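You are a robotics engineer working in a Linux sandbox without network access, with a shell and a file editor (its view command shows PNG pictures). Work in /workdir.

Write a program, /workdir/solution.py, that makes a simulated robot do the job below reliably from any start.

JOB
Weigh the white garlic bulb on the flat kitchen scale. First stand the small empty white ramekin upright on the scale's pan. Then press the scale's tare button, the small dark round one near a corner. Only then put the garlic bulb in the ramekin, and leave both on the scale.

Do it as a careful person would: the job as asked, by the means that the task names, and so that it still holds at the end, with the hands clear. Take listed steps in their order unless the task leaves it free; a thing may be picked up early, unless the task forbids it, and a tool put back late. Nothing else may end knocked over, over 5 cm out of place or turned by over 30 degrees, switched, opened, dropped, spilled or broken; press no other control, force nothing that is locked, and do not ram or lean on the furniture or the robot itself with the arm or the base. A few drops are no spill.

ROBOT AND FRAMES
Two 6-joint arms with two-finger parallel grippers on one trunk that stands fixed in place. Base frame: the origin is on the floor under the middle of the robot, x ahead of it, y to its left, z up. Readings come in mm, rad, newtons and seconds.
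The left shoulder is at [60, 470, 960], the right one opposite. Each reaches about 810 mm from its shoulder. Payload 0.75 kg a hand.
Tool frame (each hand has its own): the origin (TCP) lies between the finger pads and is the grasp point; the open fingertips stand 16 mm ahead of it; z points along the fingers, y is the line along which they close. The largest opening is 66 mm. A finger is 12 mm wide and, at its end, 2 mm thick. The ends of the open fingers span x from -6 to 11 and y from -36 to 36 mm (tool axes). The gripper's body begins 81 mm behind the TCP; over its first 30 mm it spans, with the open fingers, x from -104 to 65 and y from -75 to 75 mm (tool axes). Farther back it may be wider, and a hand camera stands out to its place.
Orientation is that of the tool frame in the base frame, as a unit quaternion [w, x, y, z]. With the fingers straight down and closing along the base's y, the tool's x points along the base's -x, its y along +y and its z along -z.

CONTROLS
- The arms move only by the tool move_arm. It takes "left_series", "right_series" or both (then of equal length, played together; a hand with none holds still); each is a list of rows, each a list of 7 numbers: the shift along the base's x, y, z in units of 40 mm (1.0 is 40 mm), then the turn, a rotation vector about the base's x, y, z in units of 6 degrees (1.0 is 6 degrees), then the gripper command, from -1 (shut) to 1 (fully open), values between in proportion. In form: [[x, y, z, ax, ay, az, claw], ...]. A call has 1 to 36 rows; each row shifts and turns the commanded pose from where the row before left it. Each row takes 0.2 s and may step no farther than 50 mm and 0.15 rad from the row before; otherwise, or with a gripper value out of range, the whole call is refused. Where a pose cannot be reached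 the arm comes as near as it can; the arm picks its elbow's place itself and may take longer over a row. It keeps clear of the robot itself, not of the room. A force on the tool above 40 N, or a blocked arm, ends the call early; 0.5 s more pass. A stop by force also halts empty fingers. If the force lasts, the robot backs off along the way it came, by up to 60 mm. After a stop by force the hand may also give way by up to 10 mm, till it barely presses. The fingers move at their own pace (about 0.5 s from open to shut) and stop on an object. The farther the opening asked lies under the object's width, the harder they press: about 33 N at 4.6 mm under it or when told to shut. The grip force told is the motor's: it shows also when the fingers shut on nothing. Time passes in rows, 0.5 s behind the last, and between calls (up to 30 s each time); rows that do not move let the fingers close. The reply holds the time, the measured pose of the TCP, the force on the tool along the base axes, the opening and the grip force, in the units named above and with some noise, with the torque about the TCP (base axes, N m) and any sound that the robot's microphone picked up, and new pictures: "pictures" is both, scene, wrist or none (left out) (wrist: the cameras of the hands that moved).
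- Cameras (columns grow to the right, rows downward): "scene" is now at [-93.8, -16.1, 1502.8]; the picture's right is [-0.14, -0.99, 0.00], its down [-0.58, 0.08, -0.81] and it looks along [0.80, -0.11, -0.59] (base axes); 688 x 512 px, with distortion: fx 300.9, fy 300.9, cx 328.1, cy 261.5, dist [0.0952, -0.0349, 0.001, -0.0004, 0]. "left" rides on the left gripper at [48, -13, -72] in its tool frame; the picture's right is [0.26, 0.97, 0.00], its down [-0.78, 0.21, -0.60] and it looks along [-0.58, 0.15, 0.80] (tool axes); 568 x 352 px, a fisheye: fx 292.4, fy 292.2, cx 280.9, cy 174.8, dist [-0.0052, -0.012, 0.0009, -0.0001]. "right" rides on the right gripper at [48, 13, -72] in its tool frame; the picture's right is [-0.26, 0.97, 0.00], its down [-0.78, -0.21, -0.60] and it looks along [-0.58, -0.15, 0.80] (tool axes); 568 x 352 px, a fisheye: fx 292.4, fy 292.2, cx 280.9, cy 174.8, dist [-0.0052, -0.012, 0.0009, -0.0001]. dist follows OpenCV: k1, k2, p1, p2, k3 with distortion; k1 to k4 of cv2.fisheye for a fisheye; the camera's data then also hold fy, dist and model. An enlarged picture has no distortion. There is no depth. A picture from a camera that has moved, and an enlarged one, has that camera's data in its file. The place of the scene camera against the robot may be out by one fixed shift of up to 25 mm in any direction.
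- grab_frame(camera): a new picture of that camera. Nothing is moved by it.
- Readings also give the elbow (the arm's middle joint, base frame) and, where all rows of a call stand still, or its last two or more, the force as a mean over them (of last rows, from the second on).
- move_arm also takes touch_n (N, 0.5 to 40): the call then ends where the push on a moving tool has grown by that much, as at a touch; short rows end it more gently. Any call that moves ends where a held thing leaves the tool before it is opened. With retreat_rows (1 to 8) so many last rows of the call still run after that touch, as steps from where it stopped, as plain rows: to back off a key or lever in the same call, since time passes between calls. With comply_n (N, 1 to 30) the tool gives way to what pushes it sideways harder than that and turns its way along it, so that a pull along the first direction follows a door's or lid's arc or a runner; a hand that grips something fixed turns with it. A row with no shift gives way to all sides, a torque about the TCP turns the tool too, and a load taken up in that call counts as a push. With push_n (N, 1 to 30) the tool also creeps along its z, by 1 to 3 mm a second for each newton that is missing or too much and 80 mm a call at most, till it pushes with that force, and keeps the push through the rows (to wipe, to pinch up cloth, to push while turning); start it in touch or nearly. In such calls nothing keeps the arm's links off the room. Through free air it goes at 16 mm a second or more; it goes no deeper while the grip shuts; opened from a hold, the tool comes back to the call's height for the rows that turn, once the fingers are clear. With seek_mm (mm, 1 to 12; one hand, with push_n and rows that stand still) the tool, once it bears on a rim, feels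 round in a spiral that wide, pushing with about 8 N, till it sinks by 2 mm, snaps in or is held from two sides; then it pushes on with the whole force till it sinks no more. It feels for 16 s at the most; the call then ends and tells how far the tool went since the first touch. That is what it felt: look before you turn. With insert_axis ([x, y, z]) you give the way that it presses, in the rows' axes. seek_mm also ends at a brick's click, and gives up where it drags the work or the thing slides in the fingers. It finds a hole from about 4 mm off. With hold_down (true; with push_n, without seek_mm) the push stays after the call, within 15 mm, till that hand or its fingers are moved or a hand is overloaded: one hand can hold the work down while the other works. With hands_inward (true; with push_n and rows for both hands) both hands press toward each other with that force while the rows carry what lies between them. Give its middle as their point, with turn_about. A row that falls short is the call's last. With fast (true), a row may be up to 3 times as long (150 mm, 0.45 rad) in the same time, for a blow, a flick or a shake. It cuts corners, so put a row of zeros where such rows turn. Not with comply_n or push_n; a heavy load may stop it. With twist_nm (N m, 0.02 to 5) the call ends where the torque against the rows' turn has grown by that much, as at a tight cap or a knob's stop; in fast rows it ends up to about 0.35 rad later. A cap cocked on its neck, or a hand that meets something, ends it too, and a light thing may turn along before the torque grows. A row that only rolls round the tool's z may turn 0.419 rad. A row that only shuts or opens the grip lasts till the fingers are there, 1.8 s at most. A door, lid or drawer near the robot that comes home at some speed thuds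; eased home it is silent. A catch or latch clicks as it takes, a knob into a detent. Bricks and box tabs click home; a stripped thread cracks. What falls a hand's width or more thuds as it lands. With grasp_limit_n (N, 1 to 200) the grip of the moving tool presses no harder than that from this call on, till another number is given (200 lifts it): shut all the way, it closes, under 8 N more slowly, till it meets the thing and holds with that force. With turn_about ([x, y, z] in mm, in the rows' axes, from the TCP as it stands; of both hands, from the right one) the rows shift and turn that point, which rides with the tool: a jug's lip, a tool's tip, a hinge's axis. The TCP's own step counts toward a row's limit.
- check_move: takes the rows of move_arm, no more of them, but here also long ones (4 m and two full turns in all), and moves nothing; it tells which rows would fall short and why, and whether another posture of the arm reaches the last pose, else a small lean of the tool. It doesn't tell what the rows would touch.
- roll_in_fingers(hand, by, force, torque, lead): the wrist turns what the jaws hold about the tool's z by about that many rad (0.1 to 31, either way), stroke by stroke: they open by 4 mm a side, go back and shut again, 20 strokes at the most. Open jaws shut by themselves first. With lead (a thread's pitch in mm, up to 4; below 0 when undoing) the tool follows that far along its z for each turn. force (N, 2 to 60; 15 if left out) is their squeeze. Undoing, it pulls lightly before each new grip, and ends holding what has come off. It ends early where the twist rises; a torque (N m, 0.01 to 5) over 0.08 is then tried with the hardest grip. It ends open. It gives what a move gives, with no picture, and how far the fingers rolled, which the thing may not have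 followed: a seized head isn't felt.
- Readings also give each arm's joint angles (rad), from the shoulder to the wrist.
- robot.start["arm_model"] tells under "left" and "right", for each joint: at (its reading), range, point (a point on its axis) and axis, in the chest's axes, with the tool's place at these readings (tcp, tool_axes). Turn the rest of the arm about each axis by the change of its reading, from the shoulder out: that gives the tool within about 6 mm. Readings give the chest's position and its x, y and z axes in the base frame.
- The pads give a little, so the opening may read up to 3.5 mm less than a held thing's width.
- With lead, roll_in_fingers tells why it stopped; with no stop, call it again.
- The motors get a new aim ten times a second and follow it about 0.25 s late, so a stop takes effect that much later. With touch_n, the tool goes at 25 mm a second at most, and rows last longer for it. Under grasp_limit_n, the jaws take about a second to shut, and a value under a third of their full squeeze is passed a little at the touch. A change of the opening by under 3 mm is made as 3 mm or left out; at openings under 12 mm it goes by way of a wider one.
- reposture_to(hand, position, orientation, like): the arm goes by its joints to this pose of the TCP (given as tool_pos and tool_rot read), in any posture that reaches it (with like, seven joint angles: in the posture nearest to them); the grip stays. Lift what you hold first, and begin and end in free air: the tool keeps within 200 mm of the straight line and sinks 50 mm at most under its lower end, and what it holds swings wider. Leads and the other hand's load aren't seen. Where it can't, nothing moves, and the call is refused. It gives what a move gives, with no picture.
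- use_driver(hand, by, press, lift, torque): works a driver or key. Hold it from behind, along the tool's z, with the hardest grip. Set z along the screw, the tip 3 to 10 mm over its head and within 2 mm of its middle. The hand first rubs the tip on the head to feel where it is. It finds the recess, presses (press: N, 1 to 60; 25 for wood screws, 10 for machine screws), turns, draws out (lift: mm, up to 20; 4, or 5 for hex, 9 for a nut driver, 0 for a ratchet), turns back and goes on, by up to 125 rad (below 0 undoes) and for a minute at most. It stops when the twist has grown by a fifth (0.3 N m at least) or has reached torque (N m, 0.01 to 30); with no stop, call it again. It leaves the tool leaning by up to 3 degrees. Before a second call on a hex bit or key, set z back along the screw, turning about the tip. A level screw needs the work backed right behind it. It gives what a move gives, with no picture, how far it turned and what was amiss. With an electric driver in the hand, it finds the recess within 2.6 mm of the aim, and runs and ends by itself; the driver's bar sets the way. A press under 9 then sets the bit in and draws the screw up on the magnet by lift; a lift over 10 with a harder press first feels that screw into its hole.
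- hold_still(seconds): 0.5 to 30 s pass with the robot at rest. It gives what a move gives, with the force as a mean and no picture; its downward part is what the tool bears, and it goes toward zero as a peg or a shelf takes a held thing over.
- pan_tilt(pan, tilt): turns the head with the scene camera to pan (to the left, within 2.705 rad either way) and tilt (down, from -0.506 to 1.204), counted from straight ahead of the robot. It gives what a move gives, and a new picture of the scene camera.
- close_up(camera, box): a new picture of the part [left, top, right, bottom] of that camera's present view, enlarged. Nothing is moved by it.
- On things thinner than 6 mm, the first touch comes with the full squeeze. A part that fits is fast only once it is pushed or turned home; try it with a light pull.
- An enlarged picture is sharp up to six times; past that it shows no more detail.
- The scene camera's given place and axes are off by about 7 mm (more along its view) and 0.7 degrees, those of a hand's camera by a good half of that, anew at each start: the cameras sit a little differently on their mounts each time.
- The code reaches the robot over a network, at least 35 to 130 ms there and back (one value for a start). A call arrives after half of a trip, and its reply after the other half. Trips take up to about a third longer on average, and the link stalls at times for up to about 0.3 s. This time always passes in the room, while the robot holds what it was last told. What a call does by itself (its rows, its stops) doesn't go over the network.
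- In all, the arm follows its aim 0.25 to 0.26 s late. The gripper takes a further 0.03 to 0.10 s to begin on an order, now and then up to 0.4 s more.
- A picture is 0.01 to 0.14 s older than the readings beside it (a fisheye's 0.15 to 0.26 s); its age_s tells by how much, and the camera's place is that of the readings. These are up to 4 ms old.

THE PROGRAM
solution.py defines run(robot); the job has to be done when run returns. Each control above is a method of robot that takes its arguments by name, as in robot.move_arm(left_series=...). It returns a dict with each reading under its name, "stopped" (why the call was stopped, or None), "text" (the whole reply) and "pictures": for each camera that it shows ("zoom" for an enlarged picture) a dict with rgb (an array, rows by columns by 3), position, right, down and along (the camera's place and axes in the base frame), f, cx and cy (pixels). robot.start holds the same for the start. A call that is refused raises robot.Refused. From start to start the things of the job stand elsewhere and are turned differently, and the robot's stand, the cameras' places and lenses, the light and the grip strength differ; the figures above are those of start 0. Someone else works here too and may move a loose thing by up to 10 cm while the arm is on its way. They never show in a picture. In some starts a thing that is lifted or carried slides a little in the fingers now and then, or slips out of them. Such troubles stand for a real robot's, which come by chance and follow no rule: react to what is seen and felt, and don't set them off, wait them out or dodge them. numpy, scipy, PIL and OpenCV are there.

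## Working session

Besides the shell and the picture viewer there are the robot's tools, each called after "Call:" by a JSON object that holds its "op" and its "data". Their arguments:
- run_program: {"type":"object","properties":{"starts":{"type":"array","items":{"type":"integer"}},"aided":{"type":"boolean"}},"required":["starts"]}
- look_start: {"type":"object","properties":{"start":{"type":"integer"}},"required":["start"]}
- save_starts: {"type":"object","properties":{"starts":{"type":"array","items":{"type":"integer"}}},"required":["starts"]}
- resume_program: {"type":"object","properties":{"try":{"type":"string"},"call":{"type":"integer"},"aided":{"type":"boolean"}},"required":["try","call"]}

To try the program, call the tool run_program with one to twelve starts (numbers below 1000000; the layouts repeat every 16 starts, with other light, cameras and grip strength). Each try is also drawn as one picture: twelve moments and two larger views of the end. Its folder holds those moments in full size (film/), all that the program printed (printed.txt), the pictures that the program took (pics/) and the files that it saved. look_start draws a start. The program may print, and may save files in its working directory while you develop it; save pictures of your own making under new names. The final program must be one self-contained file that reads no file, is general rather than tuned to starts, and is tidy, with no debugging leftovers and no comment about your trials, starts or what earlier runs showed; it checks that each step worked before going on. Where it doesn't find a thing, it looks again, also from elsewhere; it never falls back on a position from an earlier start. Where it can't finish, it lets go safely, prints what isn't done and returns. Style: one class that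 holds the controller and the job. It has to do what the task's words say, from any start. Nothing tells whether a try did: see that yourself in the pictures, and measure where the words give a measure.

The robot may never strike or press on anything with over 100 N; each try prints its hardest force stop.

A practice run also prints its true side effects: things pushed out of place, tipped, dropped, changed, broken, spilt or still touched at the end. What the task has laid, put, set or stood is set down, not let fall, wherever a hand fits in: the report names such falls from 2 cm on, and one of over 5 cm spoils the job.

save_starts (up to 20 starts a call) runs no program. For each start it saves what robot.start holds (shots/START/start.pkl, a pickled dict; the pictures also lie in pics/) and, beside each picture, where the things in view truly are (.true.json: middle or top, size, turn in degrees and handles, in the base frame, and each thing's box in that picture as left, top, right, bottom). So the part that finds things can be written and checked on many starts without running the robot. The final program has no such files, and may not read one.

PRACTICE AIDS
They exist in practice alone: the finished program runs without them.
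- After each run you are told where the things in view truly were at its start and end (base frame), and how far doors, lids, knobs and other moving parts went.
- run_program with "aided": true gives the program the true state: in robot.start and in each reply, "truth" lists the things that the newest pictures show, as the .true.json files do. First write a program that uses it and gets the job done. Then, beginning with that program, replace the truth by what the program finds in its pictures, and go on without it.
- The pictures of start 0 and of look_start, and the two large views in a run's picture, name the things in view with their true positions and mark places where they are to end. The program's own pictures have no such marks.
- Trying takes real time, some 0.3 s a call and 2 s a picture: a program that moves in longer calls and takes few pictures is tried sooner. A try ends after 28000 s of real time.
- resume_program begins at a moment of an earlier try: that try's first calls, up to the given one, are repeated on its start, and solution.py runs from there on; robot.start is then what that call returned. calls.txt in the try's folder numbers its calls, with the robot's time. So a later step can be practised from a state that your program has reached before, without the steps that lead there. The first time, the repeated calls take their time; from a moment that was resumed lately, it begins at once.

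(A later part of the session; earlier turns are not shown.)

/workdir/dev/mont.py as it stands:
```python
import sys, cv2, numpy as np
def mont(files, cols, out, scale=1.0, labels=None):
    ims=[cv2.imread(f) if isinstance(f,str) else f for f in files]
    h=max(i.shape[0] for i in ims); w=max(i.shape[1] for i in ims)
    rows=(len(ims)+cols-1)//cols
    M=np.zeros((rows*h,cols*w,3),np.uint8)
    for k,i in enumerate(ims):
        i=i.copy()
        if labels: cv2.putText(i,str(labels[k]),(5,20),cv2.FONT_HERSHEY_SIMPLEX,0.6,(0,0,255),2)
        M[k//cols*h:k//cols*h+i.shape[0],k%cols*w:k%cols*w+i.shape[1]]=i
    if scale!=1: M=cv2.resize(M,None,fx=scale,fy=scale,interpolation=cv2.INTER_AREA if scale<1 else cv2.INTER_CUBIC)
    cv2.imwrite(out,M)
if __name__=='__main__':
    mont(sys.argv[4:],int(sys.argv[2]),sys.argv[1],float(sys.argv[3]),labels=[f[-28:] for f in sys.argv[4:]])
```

View /workdir/dev/m1.png

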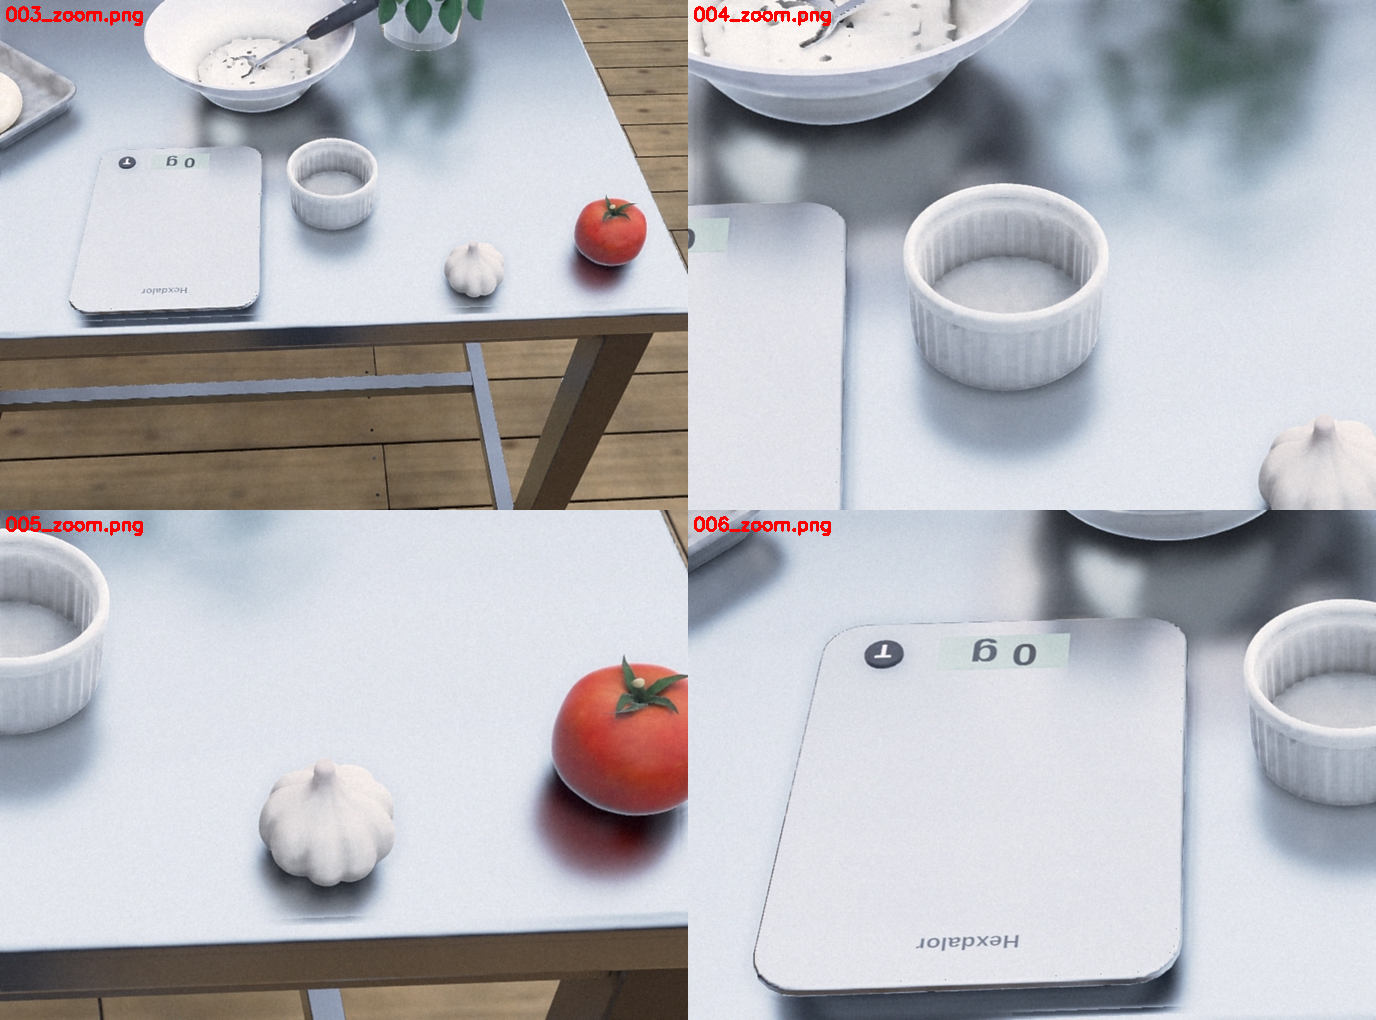

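View /workdir/dev/m2.png

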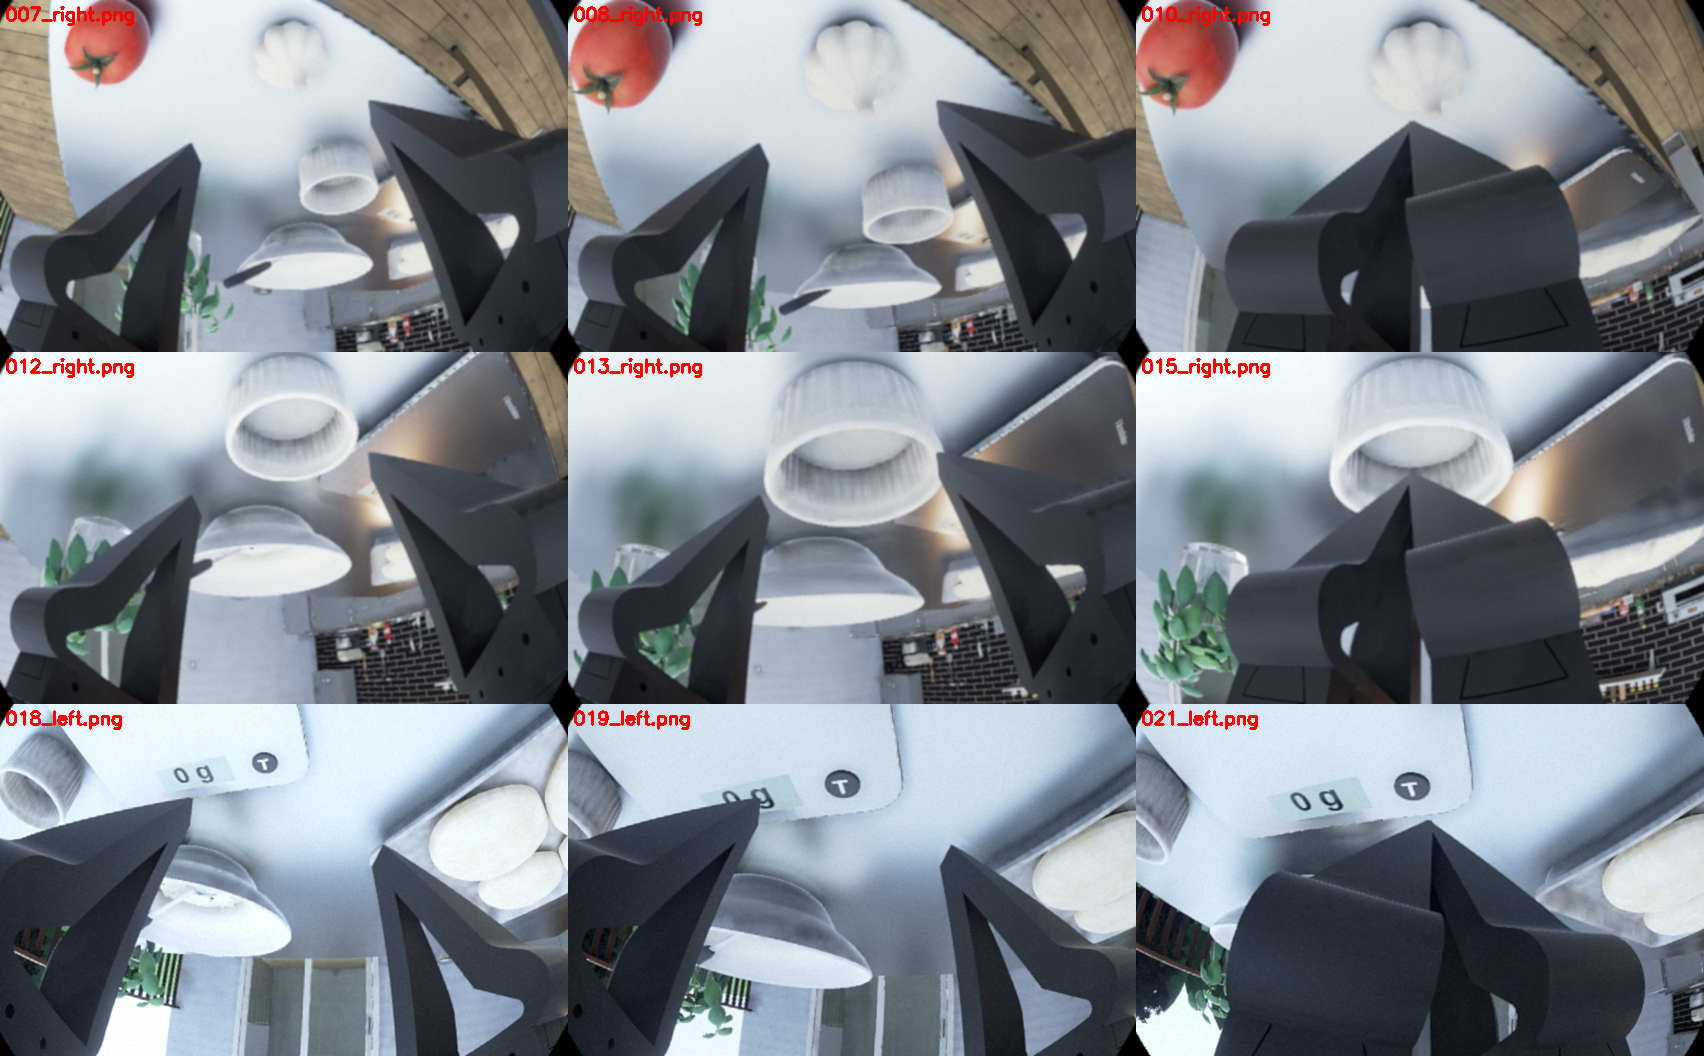

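View /workdir/runs/003_start0/film.png

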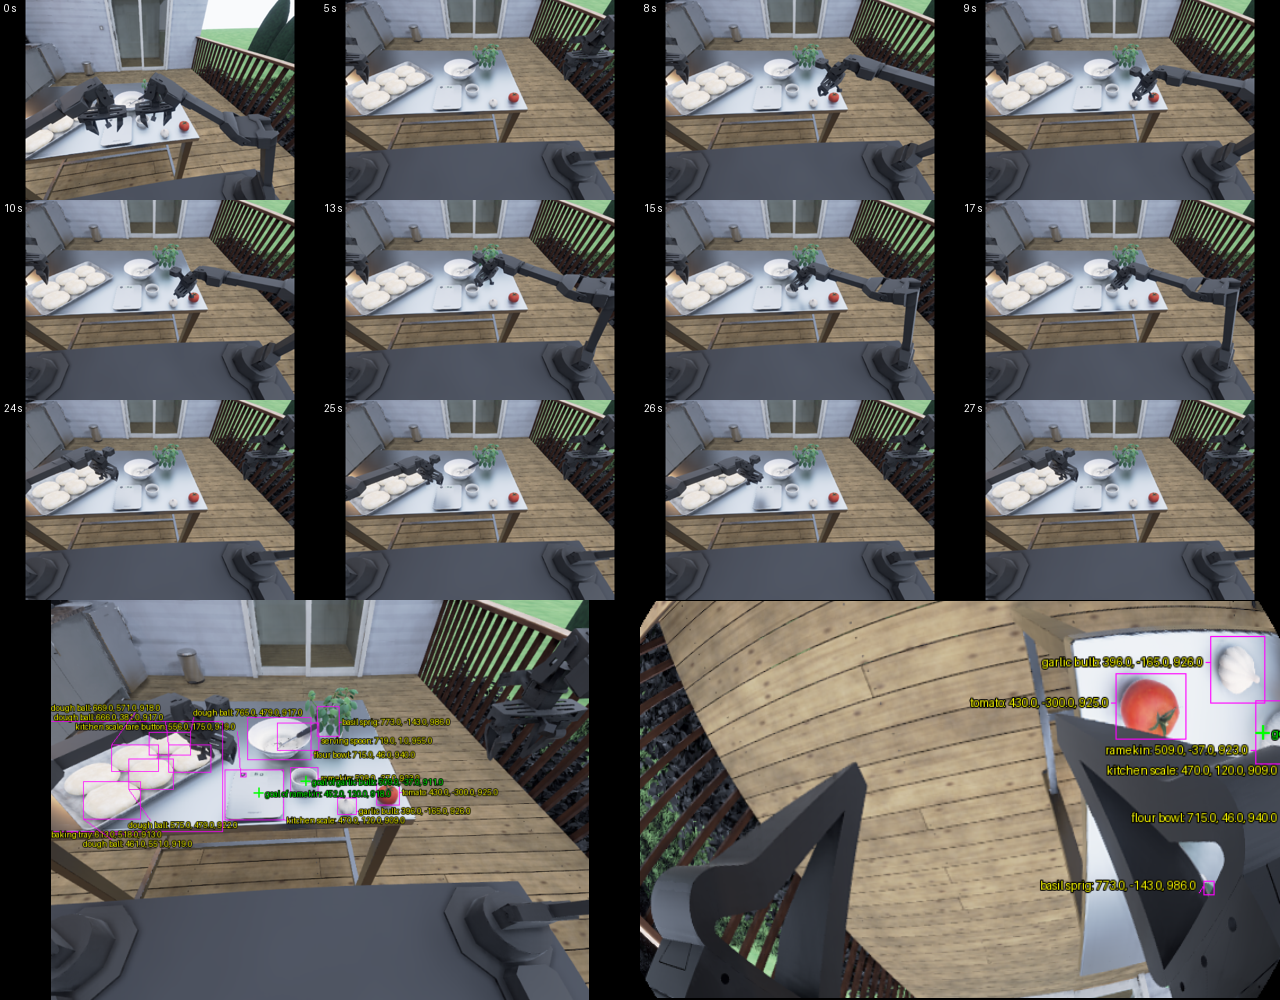

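```bash
cd /workdir/runs/003_start0/pics; python3 - <<'E'
import cv2,sys
sys.path.insert(0,'/workdir/dev')
from mont import mont
a=[cv2.imread(f) for f in ('009_zoom.png','014_zoom.png','020_zoom.png')]
b=[cv2.resize(cv2.imread(f)[y:y+142,x:x+142],None,fx=4,fy=4,interpolation=cv2.INTER_CUBIC) for f,x,y in (('008_scene.png',350,170),('013_scene.png',280,150),('019_scene.png',190,140))]
mont(a+b,3,'/workdir/dev/m1.png')
E
cat 008_right.json; echo; cat 009_zoom.json; echo; cat 002_scene.json; echo; cat 004_zoom.json
```

```text
{"position": [318.0, -221.9, 1052.2], "right": [-0.4703, 0.8758, 0.1086], "down": [0.5368, 0.1862, 0.823], "along": [0.7005, 0.4453, -0.5577], "f": 292.4, "cx": 280.9, "cy": 174.8, "fy": 292.2, "dist": [-0.0052, -0.012, 0.0009, -0.0001], "model": "fisheye", "age_s": 0.198}
{"position": [318.0, -221.9, 1052.2], "right": [-0.4703, 0.8758, 0.1086], "down": [0.5368, 0.1862, 0.8229], "along": [0.7005, 0.4453, -0.5577], "f": 484.2, "cx": 281.2, "cy": 400.6, "age_s": 0.225}
{"position": [-106.9, -5.2, 1479.1], "right": [-0.0516, -0.9987, 0.0], "down": [-0.7491, 0.0387, -0.6613], "along": [0.6604, -0.0341, -0.7501], "f": 300.9, "cx": 328.1, "cy": 261.5, "fy": 300.9, "dist": [0.0952, -0.0349, 0.001, -0.0004, 0], "model": "radial", "age_s": 0.047}
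{"position": [-106.9, -5.2, 1479.1], "right": [-0.0516, -0.9987, 0.0], "down": [-0.7492, 0.0387, -0.6612], "along": [0.6604, -0.0341, -0.7502], "f": 1792.6, "cx": 344.4, "cy": 464.9, "age_s": 0.034}
```

View /workdir/dev/m1.png

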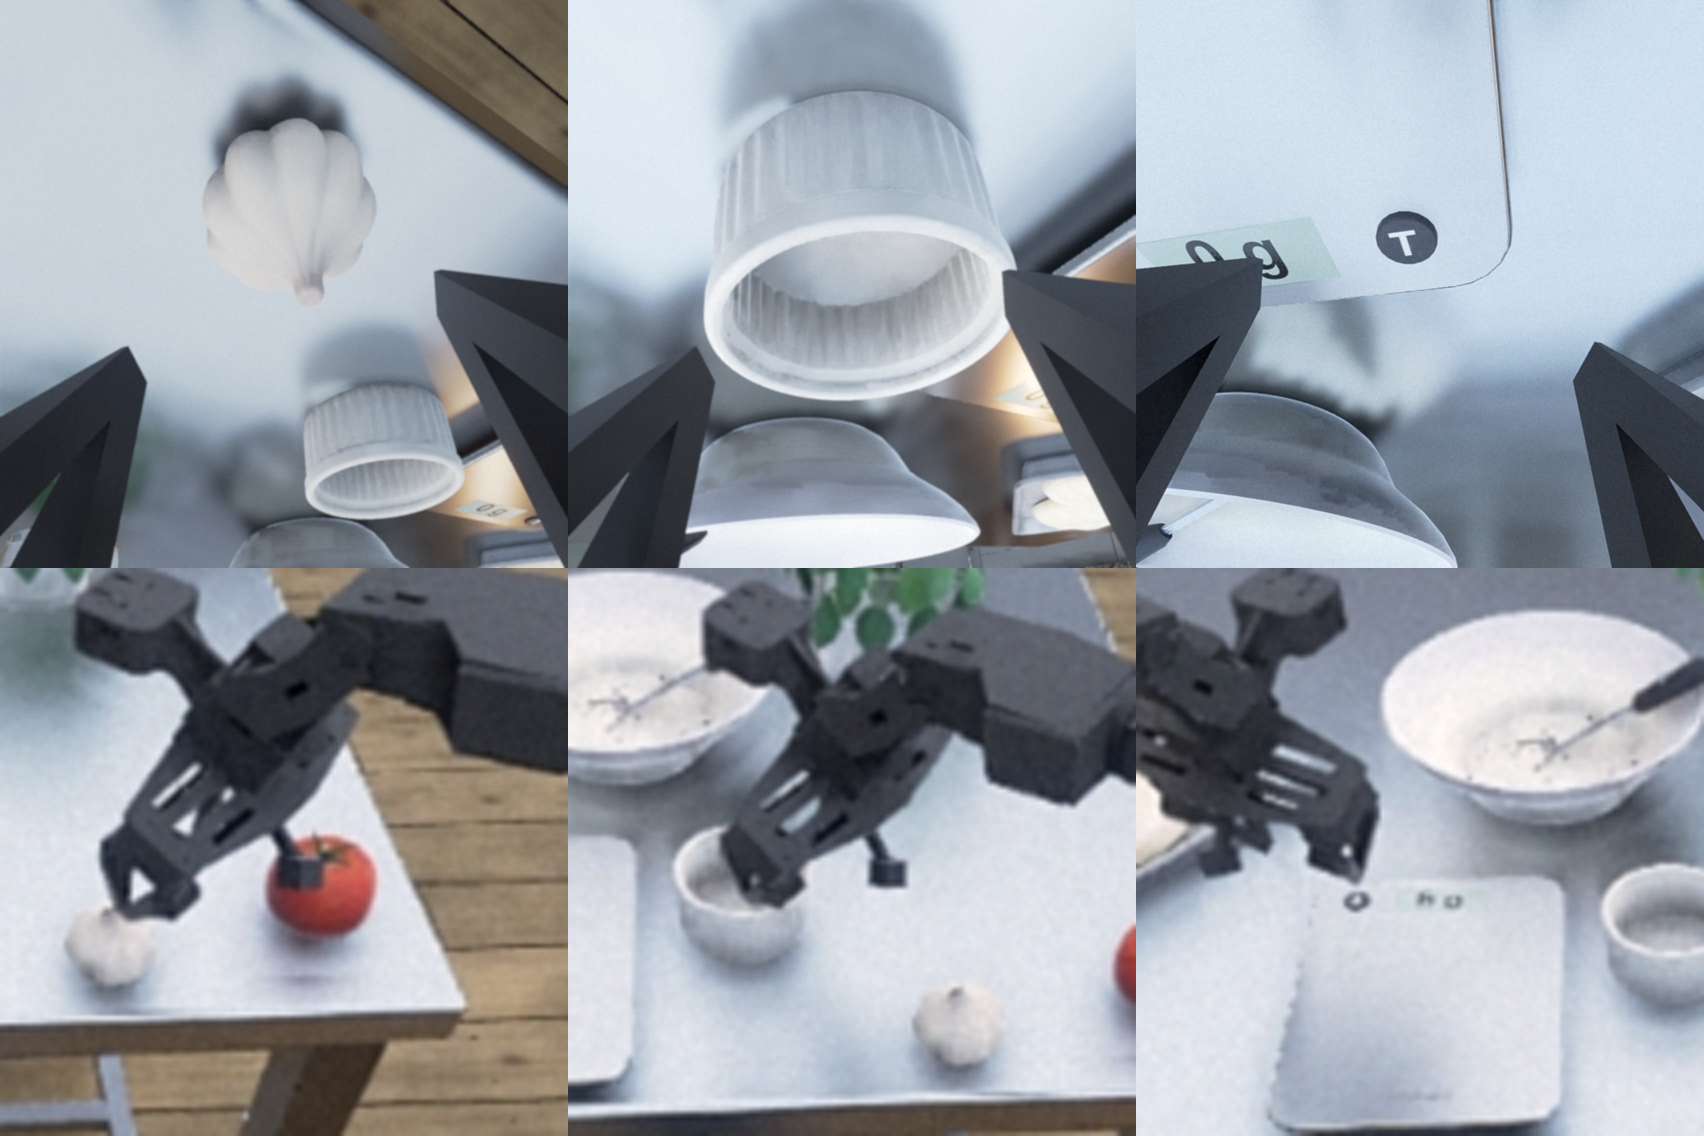

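```bash
cd /workdir; cat > dev/base.py <<'E'
import numpy as np, pickle
from scipy.spatial.transform import Rotation as Rot
def R_of(q): return Rot.from_quat([q[1],q[2],q[3],q[0]])
SH={'left':np.array([60,470.]),'right':np.array([60,-470.])}
def orient(az,tilt):
    return Rot.from_euler('z',az)*Rot.from_euler('y',-np.radians(tilt))*Rot.from_euler('y',np.pi)
def azim(h,p): return np.arctan2(p[1]-SH[h][1],p[0]-SH[h][0])
class P:
    def __init__(s,robot):
        s.r=robot; s.log=[]; st=robot.start; s.last=st; s.T={}
        s.cmd={h:[np.array(st[h+'_tool_pos']),R_of(st[h+'_tool_rot'])] for h in SH}
        s.g={h:1 for h in SH}; s.upd(st)
    def upd(s,r):
        if 'truth' in r:
            for t in r['truth']['things']: s.T[t['name']]=t
        if 'left_tool_pos' in r: s.last=r
    def rec(s,tag,r):
        s.upd(r)
        d=dict(r); d['state']={k:v for k,v in s.last.items() if k not in('pictures','text','truth')}; d['T']=dict(s.T)
        s.log.append((tag,d)); return r
    def rows(s,h,p,R,n=None,step=35):
        dp=np.array(p)-s.cmd[h][0]; dr=(R*s.cmd[h][1].inv()).as_rotvec()
        n=n or int(max(np.linalg.norm(dp)/step,np.linalg.norm(dr)/0.12))+1
        s.cmd[h]=[np.array(p,float),R]
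        return [list(dp/n/40)+list(np.degrees(dr)/n/6)+[s.g[h]]]*n
    def pos(s,h): return np.array(s.last[h+'_tool_pos'])
    def show(s,h,tag=''):
        r=s.last
        print(tag,h,'t',r['time_s'],'cmd',s.cmd[h][0].round(1),'err',(s.pos(h)-s.cmd[h][0]).round(1),'rot',np.degrees((R_of(r[h+'_tool_rot'])*s.cmd[h][1].inv()).as_rotvec()).round(1),'F',r[h+'_ft_force'],'w',r[h+'_width'],r[h+'_finger_force'],r['stopped'])
    def go(s,h,p,R=None,tag='',n=None,step=35,still=0,**k):
        R=R or s.cmd[h][1]
        r=s.r.move_arm(**{h+'_series':s.rows(h,p,R,n,step)+[[0]*6+[s.g[h]]]*still},**k); s.upd(r); s.show(h,tag); return r
    def by(s,h,d,**k): return s.go(h,s.cmd[h][0]+d,**k)
    def grip(s,h,g,**k):
        s.g[h]=g; r=s.r.move_arm(**{h+'_series':[[0]*6+[g]]},**k); s.upd(r); s.show(h,'grip'); return r
    def wait(s,h,t):
        s.upd(s.r.hold_still(seconds=t)); s.show(h,'wait')
    def park(s):
        s.upd(s.r.move_arm(left_series=s.rows('left',[330,430,1150],orient(0,0),16),right_series=s.rows('right',[330,-470,1150],orient(0,0),16)))
    def head(s,pan=-0.05,tilt=0.85):
        s.c=s.rec('head',s.r.pan_tilt(pan=pan,tilt=tilt))['pictures']['scene']
    def hzoom(s,tag,p,half):
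        c=s.c; d=np.array(p)-c['position']; z=d@c['along']; x=(d@c['right'])/z; y=(d@c['down'])/z
        r2=x*x+y*y; k=1+c['dist'][0]*r2+c['dist'][1]*r2*r2
        u,v=c['cx']+c['f']*x*k,c['cy']+c['f']*y*k; w=half*c['f']/z
        return s.rec(tag,s.r.close_up(camera='scene',box=[int(u-w),int(v-w*.75),int(u+w),int(v+w*.75)]))
    def wzoom(s,tag,h,box=(140,30,424,206)):
        return s.rec(tag,s.r.close_up(camera=h,box=list(box)))
    def save(s): pickle.dump(s.log,open('log.pkl','wb'))
E
cat dev/base.py > solution.py; cat >> solution.py <<'E'
def run(robot):
    s=P(robot); s.park(); s.head()
    h='left'; b=np.array(s.T['kitchen scale tare button']['centre'])
    R=orient(azim(h,b),20)
    s.go(h,b+[0,0,150],R)
    s.go(h,b+[-20,10,70],R)
    for t in (0.5,1,2,4): s.wait(h,t)
    s.wzoom('a',h)
    for d in ([3,0,0],[3,0,0],[3,0,0],[-3,0,0],[-3,0,0],[-3,0,0],[0,3,0],[0,3,0],[0,3,0],[0,-3,0],[0,-3,0],[0,-3,0],[0,0,3],[0,0,3],[0,0,3],[0,0,3],[0,0,3],[0,0,-3],[0,0,-3],[0,0,-3],[0,0,-3],[0,0,-3]):
        s.by(h,d,tag=str(d))
    for t in (1,2,4): s.wait(h,t)
    for g in (1,0.5,0,-0.5,-1):
        s.grip(h,g); s.wzoom(f'open {g}',h,(120,40,444,340))
    r=s.go(h,[452,120,960],orient(azim(h,[452,120]),20))
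    s.wait(h,1)
    r=s.by(h,[0,0,-50],step=5,touch_n=4,tag='touch'); print(r['text'][:600])
    s.wait(h,1); s.wzoom('touch',h); s.hzoom('touchhead',[470,120,918],160)
    s.by(h,[0,0,0],tag='zero')
    s.by(h,[0,0,20],tag='up'); s.wait(h,2)
    s.by(h,[0,0,100],tag='up')
    s.grip(h,1)
    s.go(h,[250,60,1150],orient(0,45))
    s.hzoom('fingers',s.pos(h)+[-30,0,30],90)
    s.go(h,[250,150,1150],orient(-np.pi/2,60))
    s.hzoom('fingers',s.pos(h)+[0,30,30],90)
    s.save()
E
```

```text
(no output)
```

Call:
{"op": "run_program", "data": {"starts": [0], "aided": true}}

```text
start 0: the program crashed; ended at 0 s after 0 calls; force stops 0; side effects: none; picture: runs/004_start0/film.png
truly, at the start (base frame, mm): ramekin middle [509.0, -37.0, 923.0], turned 85.0 degrees; kitchen scale pan top [452.0, 120.0, 918.0], turned 90.0 degrees; kitchen scale tare button middle [556.0, 175.0, 919.0], slid to -0.0 (shut 0.0, open 2.0); garlic bulb middle [396.0, -165.0, 926.0], turned -118.0 degrees; kitchen scale middle [470.0, 120.0, 909.0], turned 90.0 degrees; tomato middle [430.0, -300.0, 925.0], turned 90.0 degrees
truly, at the end (base frame, mm): ramekin middle [509.0, -37.0, 923.0], turned 85.0 degrees; kitchen scale pan top [452.0, 120.0, 918.0], turned 90.0 degrees; kitchen scale tare button middle [556.0, 175.0, 919.0], slid to -0.0 (shut 0.0, open 2.0); garlic bulb middle [396.0, -165.0, 926.0], turned -118.0 degrees; kitchen scale middle [470.0, 120.0, 909.0], turned 90.0 degrees; tomato middle [430.0, -300.0, 925.0], turned 90.0 degrees
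truly, parts that move: kitchen scale tare button slides from 0 (shut) to 2 (open) mm: -0 at the start, -0 to -0 on the way, -0 at the end
Traceback (most recent call last):
  File "solution.py", line 51, in run
    s=P(robot); s.park(); s.head()
  File "solution.py", line 12, in __init__
    s.g={h:1 for h in SH}; s.upd(st)
                           ~~~~~^^^^
  File "solution.py", line 15, in upd
    for t in r['truth']['things']: s.T[t['name']]=t
             ~~~~~~~~~~^^^^^^^^^^
TypeError: list indices must be integers or slices, not str
```

```bash
cd /workdir; cat runs/004_start0/printed.txt; ls runs/004_start0/pics
```

```text
Traceback (most recent call last):
  File "solution.py", line 51, in run
    s=P(robot); s.park(); s.head()
  File "solution.py", line 12, in __init__
    s.g={h:1 for h in SH}; s.upd(st)
                           ~~~~~^^^^
  File "solution.py", line 15, in upd
    for t in r['truth']['things']: s.T[t['name']]=t
             ~~~~~~~~~~^^^^^^^^^^
TypeError: list indices must be integers or slices, not str
000_left.json
000_left.png
000_right.json
000_right.png
000_scene.json
000_scene.png
```

```bash
cd /workdir; sed -i "s/r\['truth'\]\['things'\]/r['truth']/" dev/base.py solution.py
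```

```text
(no output)
```

Call:
{"op": "run_program", "data": {"starts": [0], "aided": true}}

```text
start 0: the program ran to its end; ended at 67 s after 59 calls; force stops 0; side effects: none; picture: runs/005_start0/film.png
truly, at the start (base frame, mm): ramekin middle [509.0, -37.0, 923.0], turned 85.0 degrees; kitchen scale pan top [452.0, 120.0, 918.0], turned 90.0 degrees; kitchen scale tare button middle [556.0, 175.0, 919.0], slid to -0.0 (shut 0.0, open 2.0); garlic bulb middle [396.0, -165.0, 926.0], turned -118.0 degrees; kitchen scale middle [470.0, 120.0, 909.0], turned 90.0 degrees; tomato middle [430.0, -300.0, 925.0], turned 90.0 degrees
truly, at the end (base frame, mm): ramekin middle [509.0, -37.0, 923.0], turned 85.0 degrees; kitchen scale pan top [452.0, 120.0, 918.0], turned 90.0 degrees; kitchen scale tare button middle [556.0, 175.0, 919.0], slid to -0.0 (shut 0.0, open 2.0); garlic bulb middle [396.0, -165.0, 926.0], turned -118.0 degrees; tomato middle [430.0, -300.0, 925.0], turned 90.0 degrees; kitchen scale middle [470.0, 120.0, 909.0], turned 90.0 degrees
truly, parts that move: kitchen scale tare button slides from 0 (shut) to 2 (open) mm: -0 at the start, -0 to -0 on the way, -0 at the end
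ip left t 45.8 cmd [536. 185. 989.] err [-3.   1.6 -9.4] rot [-0.2  1.5 -0.4] F [1.2, -1.5, -2.1] w 50.1 0.0 None
grip left t 46.8 cmd [536. 185. 989.] err [-3.4  2.2 -7.9] rot [-0.1  1.6 -0.4] F [-11.3, 6.2, -5.5] w 33.0 0.1 None
grip left t 47.8 cmd [536. 185. 989.] err [-2.3  1.6 -7.5] rot [-0.3  1.4 -0.3] F [10.3, -6.5, 3.4] w 17.0 0.0 None
grip left t 48.8 cmd [536. 185. 989.] err [-2.3  2.1 -7.5] rot [-0.2  1.4 -0.3] F [-1.8, 0.8, -2.4] w 0.0 26.4 None
 left t 50.2 cmd [452. 120. 960.] err [ -1.9   2.3 -14.5] rot [ 0.9  2.3 -0.1] F [15.3, -12.9, 0.6] w 0.0 25.5 None
wait left t 51.8 cmd [452. 120. 960.] err [ -3.1   2.6 -15. ] rot [ 0.9  2.3 -0.2] F [14.0, -12.3, 0.5] w 0.0 25.7 None
touch left t 53.2 cmd [452. 120. 910.] err [-2.5  1.9 30.6] rot [ 0.4  1.6 -0.2] F [10.5, -8.8, 6.2] w 0.0 25.6 stopped in row 4 (left hand): the force on the tool changed by as much as was asked; the commanded pose now lies on the row's line, as far along as the tool got
time_s: 53.2
left_tool_pos: [449.5, 121.9, 940.6]
left_tool_rot: [0.148, 0.352, 0.922, -0.064]
left_ft_force: [10.5, -8.8, 6.2]
left_torque: [0.29, 0.39, -0.02]
left_width: 0.0
left_finger_force: 25.6
left_joint angles: [0.723, 0.396, 0.0, 1.457, 0.019, 0.965, -0.017]
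left_elbow: [188.1, 357.0, 1214.1]
right_tool_pos: [329.5, -471.9, 1153.2]
right_tool_rot: [-0.004, 0.004, 1.0, 0.011]
right_ft_force: [1.9, 0.0, 3.2]
right_torque: [-0.04, 0.27, -0.04]
right_width: 66.0
right_finger_force: 0.1
right_joint angles: [-0.023, -0.248, 0.0, 1.522, 0.023, 1.876, -0.01]
right_elbow: [44.0, -470.1, 1265.
wait left t 54.8 cmd [452. 120. 910.] err [-2.3  1.9 30.6] rot [ 0.   1.2 -0.3] F [9.5, -8.4, 5.6] w 0.0 26.2 None
zero left t 55.6 cmd [452. 120. 910.] err [-2.3  1.9 30.6] rot [-0.1  1.2 -0.2] F [9.6, -8.7, 5.3] w 0.0 25.6 None
up left t 56.4 cmd [452. 120. 930.] err [-3.4  3.  18.5] rot [ 0.6  2.1 -0.3] F [-1.7, 2.2, -7.4] w 0.0 26.1 None
wait left t 58.9 cmd [452. 120. 930.] err [-3.3  2.8 20.2] rot [ 0.6  2.  -0.3] F [0.8, 1.7, -6.9] w 0.0 25.5 None
up left t 60.1 cmd [ 452.  120. 1030.] err [ 1.   0.  15.4] rot [ 0.7  2.2 -0.2] F [-0.5, 0.9, -8.8] w 0.0 25.6 None
grip left t 61.3 cmd [ 452.  120. 1030.] err [-0.2 -0.8 19.1] rot [ 0.8  2.2 -0.4] F [2.1, -2.4, -2.5] w 66.0 0.1 None
 left t 63.6 cmd [ 250.   60. 1150.] err [-3.4  0.8 36.6] rot [ 0.1 -0.  -0.9] F [-0.2, 17.7, -11.6] w 66.0 0.1 None
 left t 67.1 cmd [ 250.  150. 1150.] err [-2.3  1.3 35.7] rot [ 0.5  0.9 -0.7] F [-7.6, 4.3, -8.5] w 66.0 0.0 None
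```

```bash
cd /workdir; cat runs/005_start0/printed.txt; ls runs/005_start0/pics/*.png
```

```text
 left t 7.8 cmd [ 556.  175. 1069.] err [-3.2  4.8 -1.3] rot [-0.4  1.  -0.1] F [-21.3, 12.5, -11.3] w 66.0 0.1 None
 left t 8.9 cmd [536. 185. 989.] err [ -1.    3.2 -17.5] rot [ 0.3  2.3 -0.3] F [20.7, -11.4, 1.7] w 66.0 0.0 None
wait left t 10.0 cmd [536. 185. 989.] err [ -1.6   3.3 -17.5] rot [ 0.3  2.3 -0.3] F [19.1, -10.4, 2.0] w 66.0 0.0 None
wait left t 11.5 cmd [536. 185. 989.] err [ -1.8   3.3 -17.3] rot [ 0.3  2.2 -0.3] F [18.1, -9.5, 0.7] w 66.0 0.0 None
wait left t 14.1 cmd [536. 185. 989.] err [ -1.9   3.3 -16.9] rot [ 0.3  2.2 -0.3] F [14.8, -8.3, 0.1] w 66.0 0.1 None
wait left t 18.6 cmd [536. 185. 989.] err [ -2.3   3.1 -16.1] rot [ 0.2  2.2 -0.4] F [12.2, -6.2, -0.3] w 66.0 0.1 None
[3, 0, 0] left t 19.4 cmd [539. 185. 989.] err [ -3.7   2.1 -11.9] rot [-0.   1.7 -0.5] F [-7.0, 3.4, -6.9] w 66.0 0.1 None
[3, 0, 0] left t 20.2 cmd [542. 185. 989.] err [-4.5  1.1 -7. ] rot [-0.3  1.2 -0.4] F [-11.0, 5.3, -4.8] w 66.0 0.1 None
[3, 0, 0] left t 20.9 cmd [545. 185. 989.] err [-4.2  2.2 -1. ] rot [-0.6  0.7 -0.4] F [-17.2, 9.0, -4.9] w 66.0 0.1 None
[-3, 0, 0] left t 21.7 cmd [542. 185. 989.] err [-1.6  2.3 -2. ] rot [-0.4  0.9 -0.3] F [7.7, -4.0, 5.3] w 66.0 0.0 None
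[-3, 0, 0] left t 22.4 cmd [539. 185. 989.] err [ 0.   3.4 -6.3] rot [-0.3  1.2 -0.4] F [12.3, -6.3, 5.3] w 66.0 0.2 None
[-3, 0, 0] left t 23.2 cmd [536. 185. 989.] err [  0.1   2.9 -11.9] rot [-0.1  1.7 -0.3] F [15.9, -7.2, 3.1] w 66.0 0.1 None
[0, 3, 0] left t 24.0 cmd [536. 188. 989.] err [ -1.8   0.8 -16.4] rot [ 0.2  2.2 -0.4] F [18.2, -11.0, 2.5] w 66.0 0.0 None
[0, 3, 0] left t 24.7 cmd [536. 191. 989.] err [ -1.5   0.  -18.5] rot [ 0.3  2.2 -0.4] F [19.3, -12.4, 2.2] w 66.0 0.0 None
[0, 3, 0] left t 25.5 cmd [536. 194. 989.] err [ -1.3   0.2 -18.6] rot [ 0.3  2.2 -0.4] F [19.5, -12.5, 2.7] w 66.0 0.1 None
[0, -3, 0] left t 26.2 cmd [536. 191. 989.] err [ -1.4   3.3 -18.4] rot [ 0.2  2.3 -0.4] F [5.1, -1.9, -5.0] w 66.0 0.0 None
[0, -3, 0] left t 27.0 cmd [536. 188. 989.] err [ -2.4   3.7 -17.1] rot [ 0.1  2.2 -0.3] F [-2.8, 2.2, -7.3] w 66.0 0.0 None
[0, -3, 0] left t 27.8 cmd [536. 185. 989.] err [ -1.9   3.8 -12.7] rot [-0.1  1.9 -0.4] F [-6.5, 4.4, -6.6] w 66.0 0.0 None
[0, 0, 3] left t 28.5 cmd [536. 185. 992.] err [ -2.1   4.  -13.7] rot [-0.   1.9 -0.3] F [-6.1, 4.4, -6.8] w 66.0 0.2 None
[0, 0, 3] left t 29.3 cmd [536. 185. 995.] err [ -2.8   3.2 -14.8] rot [ 0.1  1.9 -0.3] F [-5.0, 3.3, -7.0] w 66.0 0.0 None
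[0, 0, 3] left t 30.0 cmd [536. 185. 998.] err [ -2.4   2.7 -14.6] rot [-0.   1.9 -0.3] F [-5.7, 4.0, -6.3] w 66.0 0.0 None
[0, 0, 3] left t 30.8 cmd [ 536.  185. 1001.] err [ -2.6   2.5 -14.5] rot [-0.   1.9 -0.3] F [-5.8, 4.2, -6.5] w 66.0 0.0 None
[0, 0, 3] left t 31.6 cmd [ 536.  185. 1004.] err [ -2.9   2.4 -15.6] rot [ 0.1  1.9 -0.3] F [-5.0, 2.6, -8.1] w 66.0 0.1 None
[0, 0, -3] left t 32.3 cmd [ 536.  185. 1001.] err [ -2.5   2.1 -12.2] rot [-0.   1.9 -0.3] F [10.5, -6.8, 2.9] w 66.0 0.1 None
[0, 0, -3] left t 33.1 cmd [536. 185. 998.] err [-1.5  1.6 -9.4] rot [-0.1  1.6 -0.3] F [13.4, -7.4, 4.3] w 66.0 0.0 None
[0, 0, -3] left t 33.8 cmd [536. 185. 995.] err [-2.   1.7 -9.5] rot [-0.1  1.6 -0.3] F [14.1, -7.4, 4.0] w 66.0 0.0 None
[0, 0, -3] left t 34.6 cmd [536. 185. 992.] err [-1.6  1.5 -7.8] rot [-0.3  1.4 -0.3] F [11.9, -7.6, 4.4] w 66.0 0.0 None
[0, 0, -3] left t 35.3 cmd [536. 185. 989.] err [-2.1  1.8 -9. ] rot [-0.2  1.5 -0.4] F [13.6, -7.9, 3.7] w 66.0 0.1 None
wait left t 36.9 cmd [536. 185. 989.] err [-2.3  1.8 -9.2] rot [-0.2  1.5 -0.4] F [11.6, -6.5, 3.8] w 66.0 0.1 None
wait left t 39.4 cmd [536. 185. 989.] err [-2.5  1.9 -9.4] rot [-0.2  1.5 -0.4] F [9.2, -4.7, 2.1] w 66.0 0.1 None
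wait left t 44.0 cmd [536. 185. 989.] err [-2.6  2.  -9.4] rot [-0.2  1.5 -0.4] F [7.3, -4.1, 1.7] w 66.0 0.1 None
grip left t 44.8 cmd [536. 185. 989.] err [-2.8  2.  -9.5] rot [-0.2  1.5 -0.4] F [6.9, -4.6, 1.3] w 66.0 0.0 None
grip left t 45.8 cmd [536. 185. 989.] err [-3.   1.6 -9.4] rot [-0.2  1.5 -0.4] F [1.2, -1.5, -2.1] w 50.1 0.0 None
grip left t 46.8 cmd [536. 185. 989.] err [-3.4  2.2 -7.9] rot [-0.1  1.6 -0.4] F [-11.3, 6.2, -5.5] w 33.0 0.1 None
grip left t 47.8 cmd [536. 185. 989.] err [-2.3  1.6 -7.5] rot [-0.3  1.4 -0.3] F [10.3, -6.5, 3.4] w 17.0 0.0 None
grip left t 48.8 cmd [536. 185. 989.] err [-2.3  2.1 -7.5] rot [-0.2  1.4 -0.3] F [-1.8, 0.8, -2.4] w 0.0 26.4 None
 left t 50.2 cmd [452. 120. 960.] err [ -1.9   2.3 -14.5] rot [ 0.9  2.3 -0.1] F [15.3, -12.9, 0.6] w 0.0 25.5 None
wait left t 51.8 cmd [452. 120. 960.] err [ -3.1   2.6 -15. ] rot [ 0.9  2.3 -0.2] F [14.0, -12.3, 0.5] w 0.0 25.7 None
touch left t 53.2 cmd [452. 120. 910.] err [-2.5  1.9 30.6] rot [ 0.4  1.6 -0.2] F [10.5, -8.8, 6.2] w 0.0 25.6 stopped in row 4 (left hand): the force on the tool changed by as much as was asked; the commanded pose now lies on the row's line, as far along as the tool got
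time_s: 53.2
left_tool_pos: [449.5, 121.9, 940.6]
left_tool_rot: [0.148, 0.352, 0.922, -0.064]
left_ft_force: [10.5, -8.8, 6.2]
left_torque: [0.29, 0.39, -0.02]
left_width: 0.0
left_finger_force: 25.6
left_joint angles: [0.723, 0.396, 0.0, 1.457, 0.019, 0.965, -0.017]
left_elbow: [188.1, 357.0, 1214.1]
right_tool_pos: [329.5, -471.9, 1153.2]
right_tool_rot: [-0.004, 0.004, 1.0, 0.011]
right_ft_force: [1.9, 0.0, 3.2]
right_torque: [-0.04, 0.27, -0.04]
right_width: 66.0
right_finger_force: 0.1
right_joint angles: [-0.023, -0.248, 0.0, 1.522, 0.023, 1.876, -0.01]
right_elbow: [44.0, -470.1, 1265.
wait left t 54.8 cmd [452. 120. 910.] err [-2.3  1.9 30.6] rot [ 0.   1.2 -0.3] F [9.5, -8.4, 5.6] w 0.0 26.2 None
zero left t 55.6 cmd [452. 120. 910.] err [-2.3  1.9 30.6] rot [-0.1  1.2 -0.2] F [9.6, -8.7, 5.3] w 0.0 25.6 None
up left t 56.4 cmd [452. 120. 930.] err [-3.4  3.  18.5] rot [ 0.6  2.1 -0.3] F [-1.7, 2.2, -7.4] w 0.0 26.1 None
wait left t 58.9 cmd [452. 120. 930.] err [-3.3  2.8 20.2] rot [ 0.6  2.  -0.3] F [0.8, 1.7, -6.9] w 0.0 25.5 None
up left t 60.1 cmd [ 452.  120. 1030.] err [ 1.   0.  15.4] rot [ 0.7  2.2 -0.2] F [-0.5, 0.9, -8.8] w 0.0 25.6 None
grip left t 61.3 cmd [ 452.  120. 1030.] err [-0.2 -0.8 19.1] rot [ 0.8  2.2 -0.4] F [2.1, -2.4, -2.5] w 66.0 0.1 None
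 left t 63.6 cmd [ 250.   60. 1150.] err [-3.4  0.8 36.6] rot [ 0.1 -0.  -0.9] F [-0.2, 17.7, -11.6] w 66.0 0.1 None
 left t 67.1 cmd [ 250.  150. 1150.] err [-2.3  1.3 35.7] rot [ 0.5  0.9 -0.7] F [-7.6, 4.3, -8.5] w 66.0 0.0 None
runs/005_start0/pics/000_left.png
runs/005_start0/pics/000_right.png
runs/005_start0/pics/000_scene.png
runs/005_start0/pics/002_scene.png
runs/005_start0/pics/011_zoom.png
runs/005_start0/pics/042_zoom.png
runs/005_start0/pics/044_zoom.png
runs/005_start0/pics/046_zoom.png
runs/005_start0/pics/048_zoom.png
runs/005_start0/pics/050_zoom.png
runs/005_start0/pics/056_zoom.png
runs/005_start0/pics/057_zoom.png
runs/005_start0/pics/066_zoom.png
runs/005_start0/pics/069_zoom.png
```

```bash
cd /workdir/runs/005_start0/pics; python3 ../../../dev/mont.py ../../../dev/m1.png 3 1 042_zoom.png 046_zoom.png 050_zoom.png 057_zoom.png 066_zoom.png 069_zoom.png; cat 042_zoom.json
```

```text
{"position": [467.6, 210.9, 1032.9], "right": [0.2906, 0.9519, -0.0976], "down": [0.5781, -0.0934, 0.8106], "along": [0.7624, -0.292, -0.5775], "f": 395.7, "cx": 281.3, "cy": 251.1, "age_s": 0.244}
```

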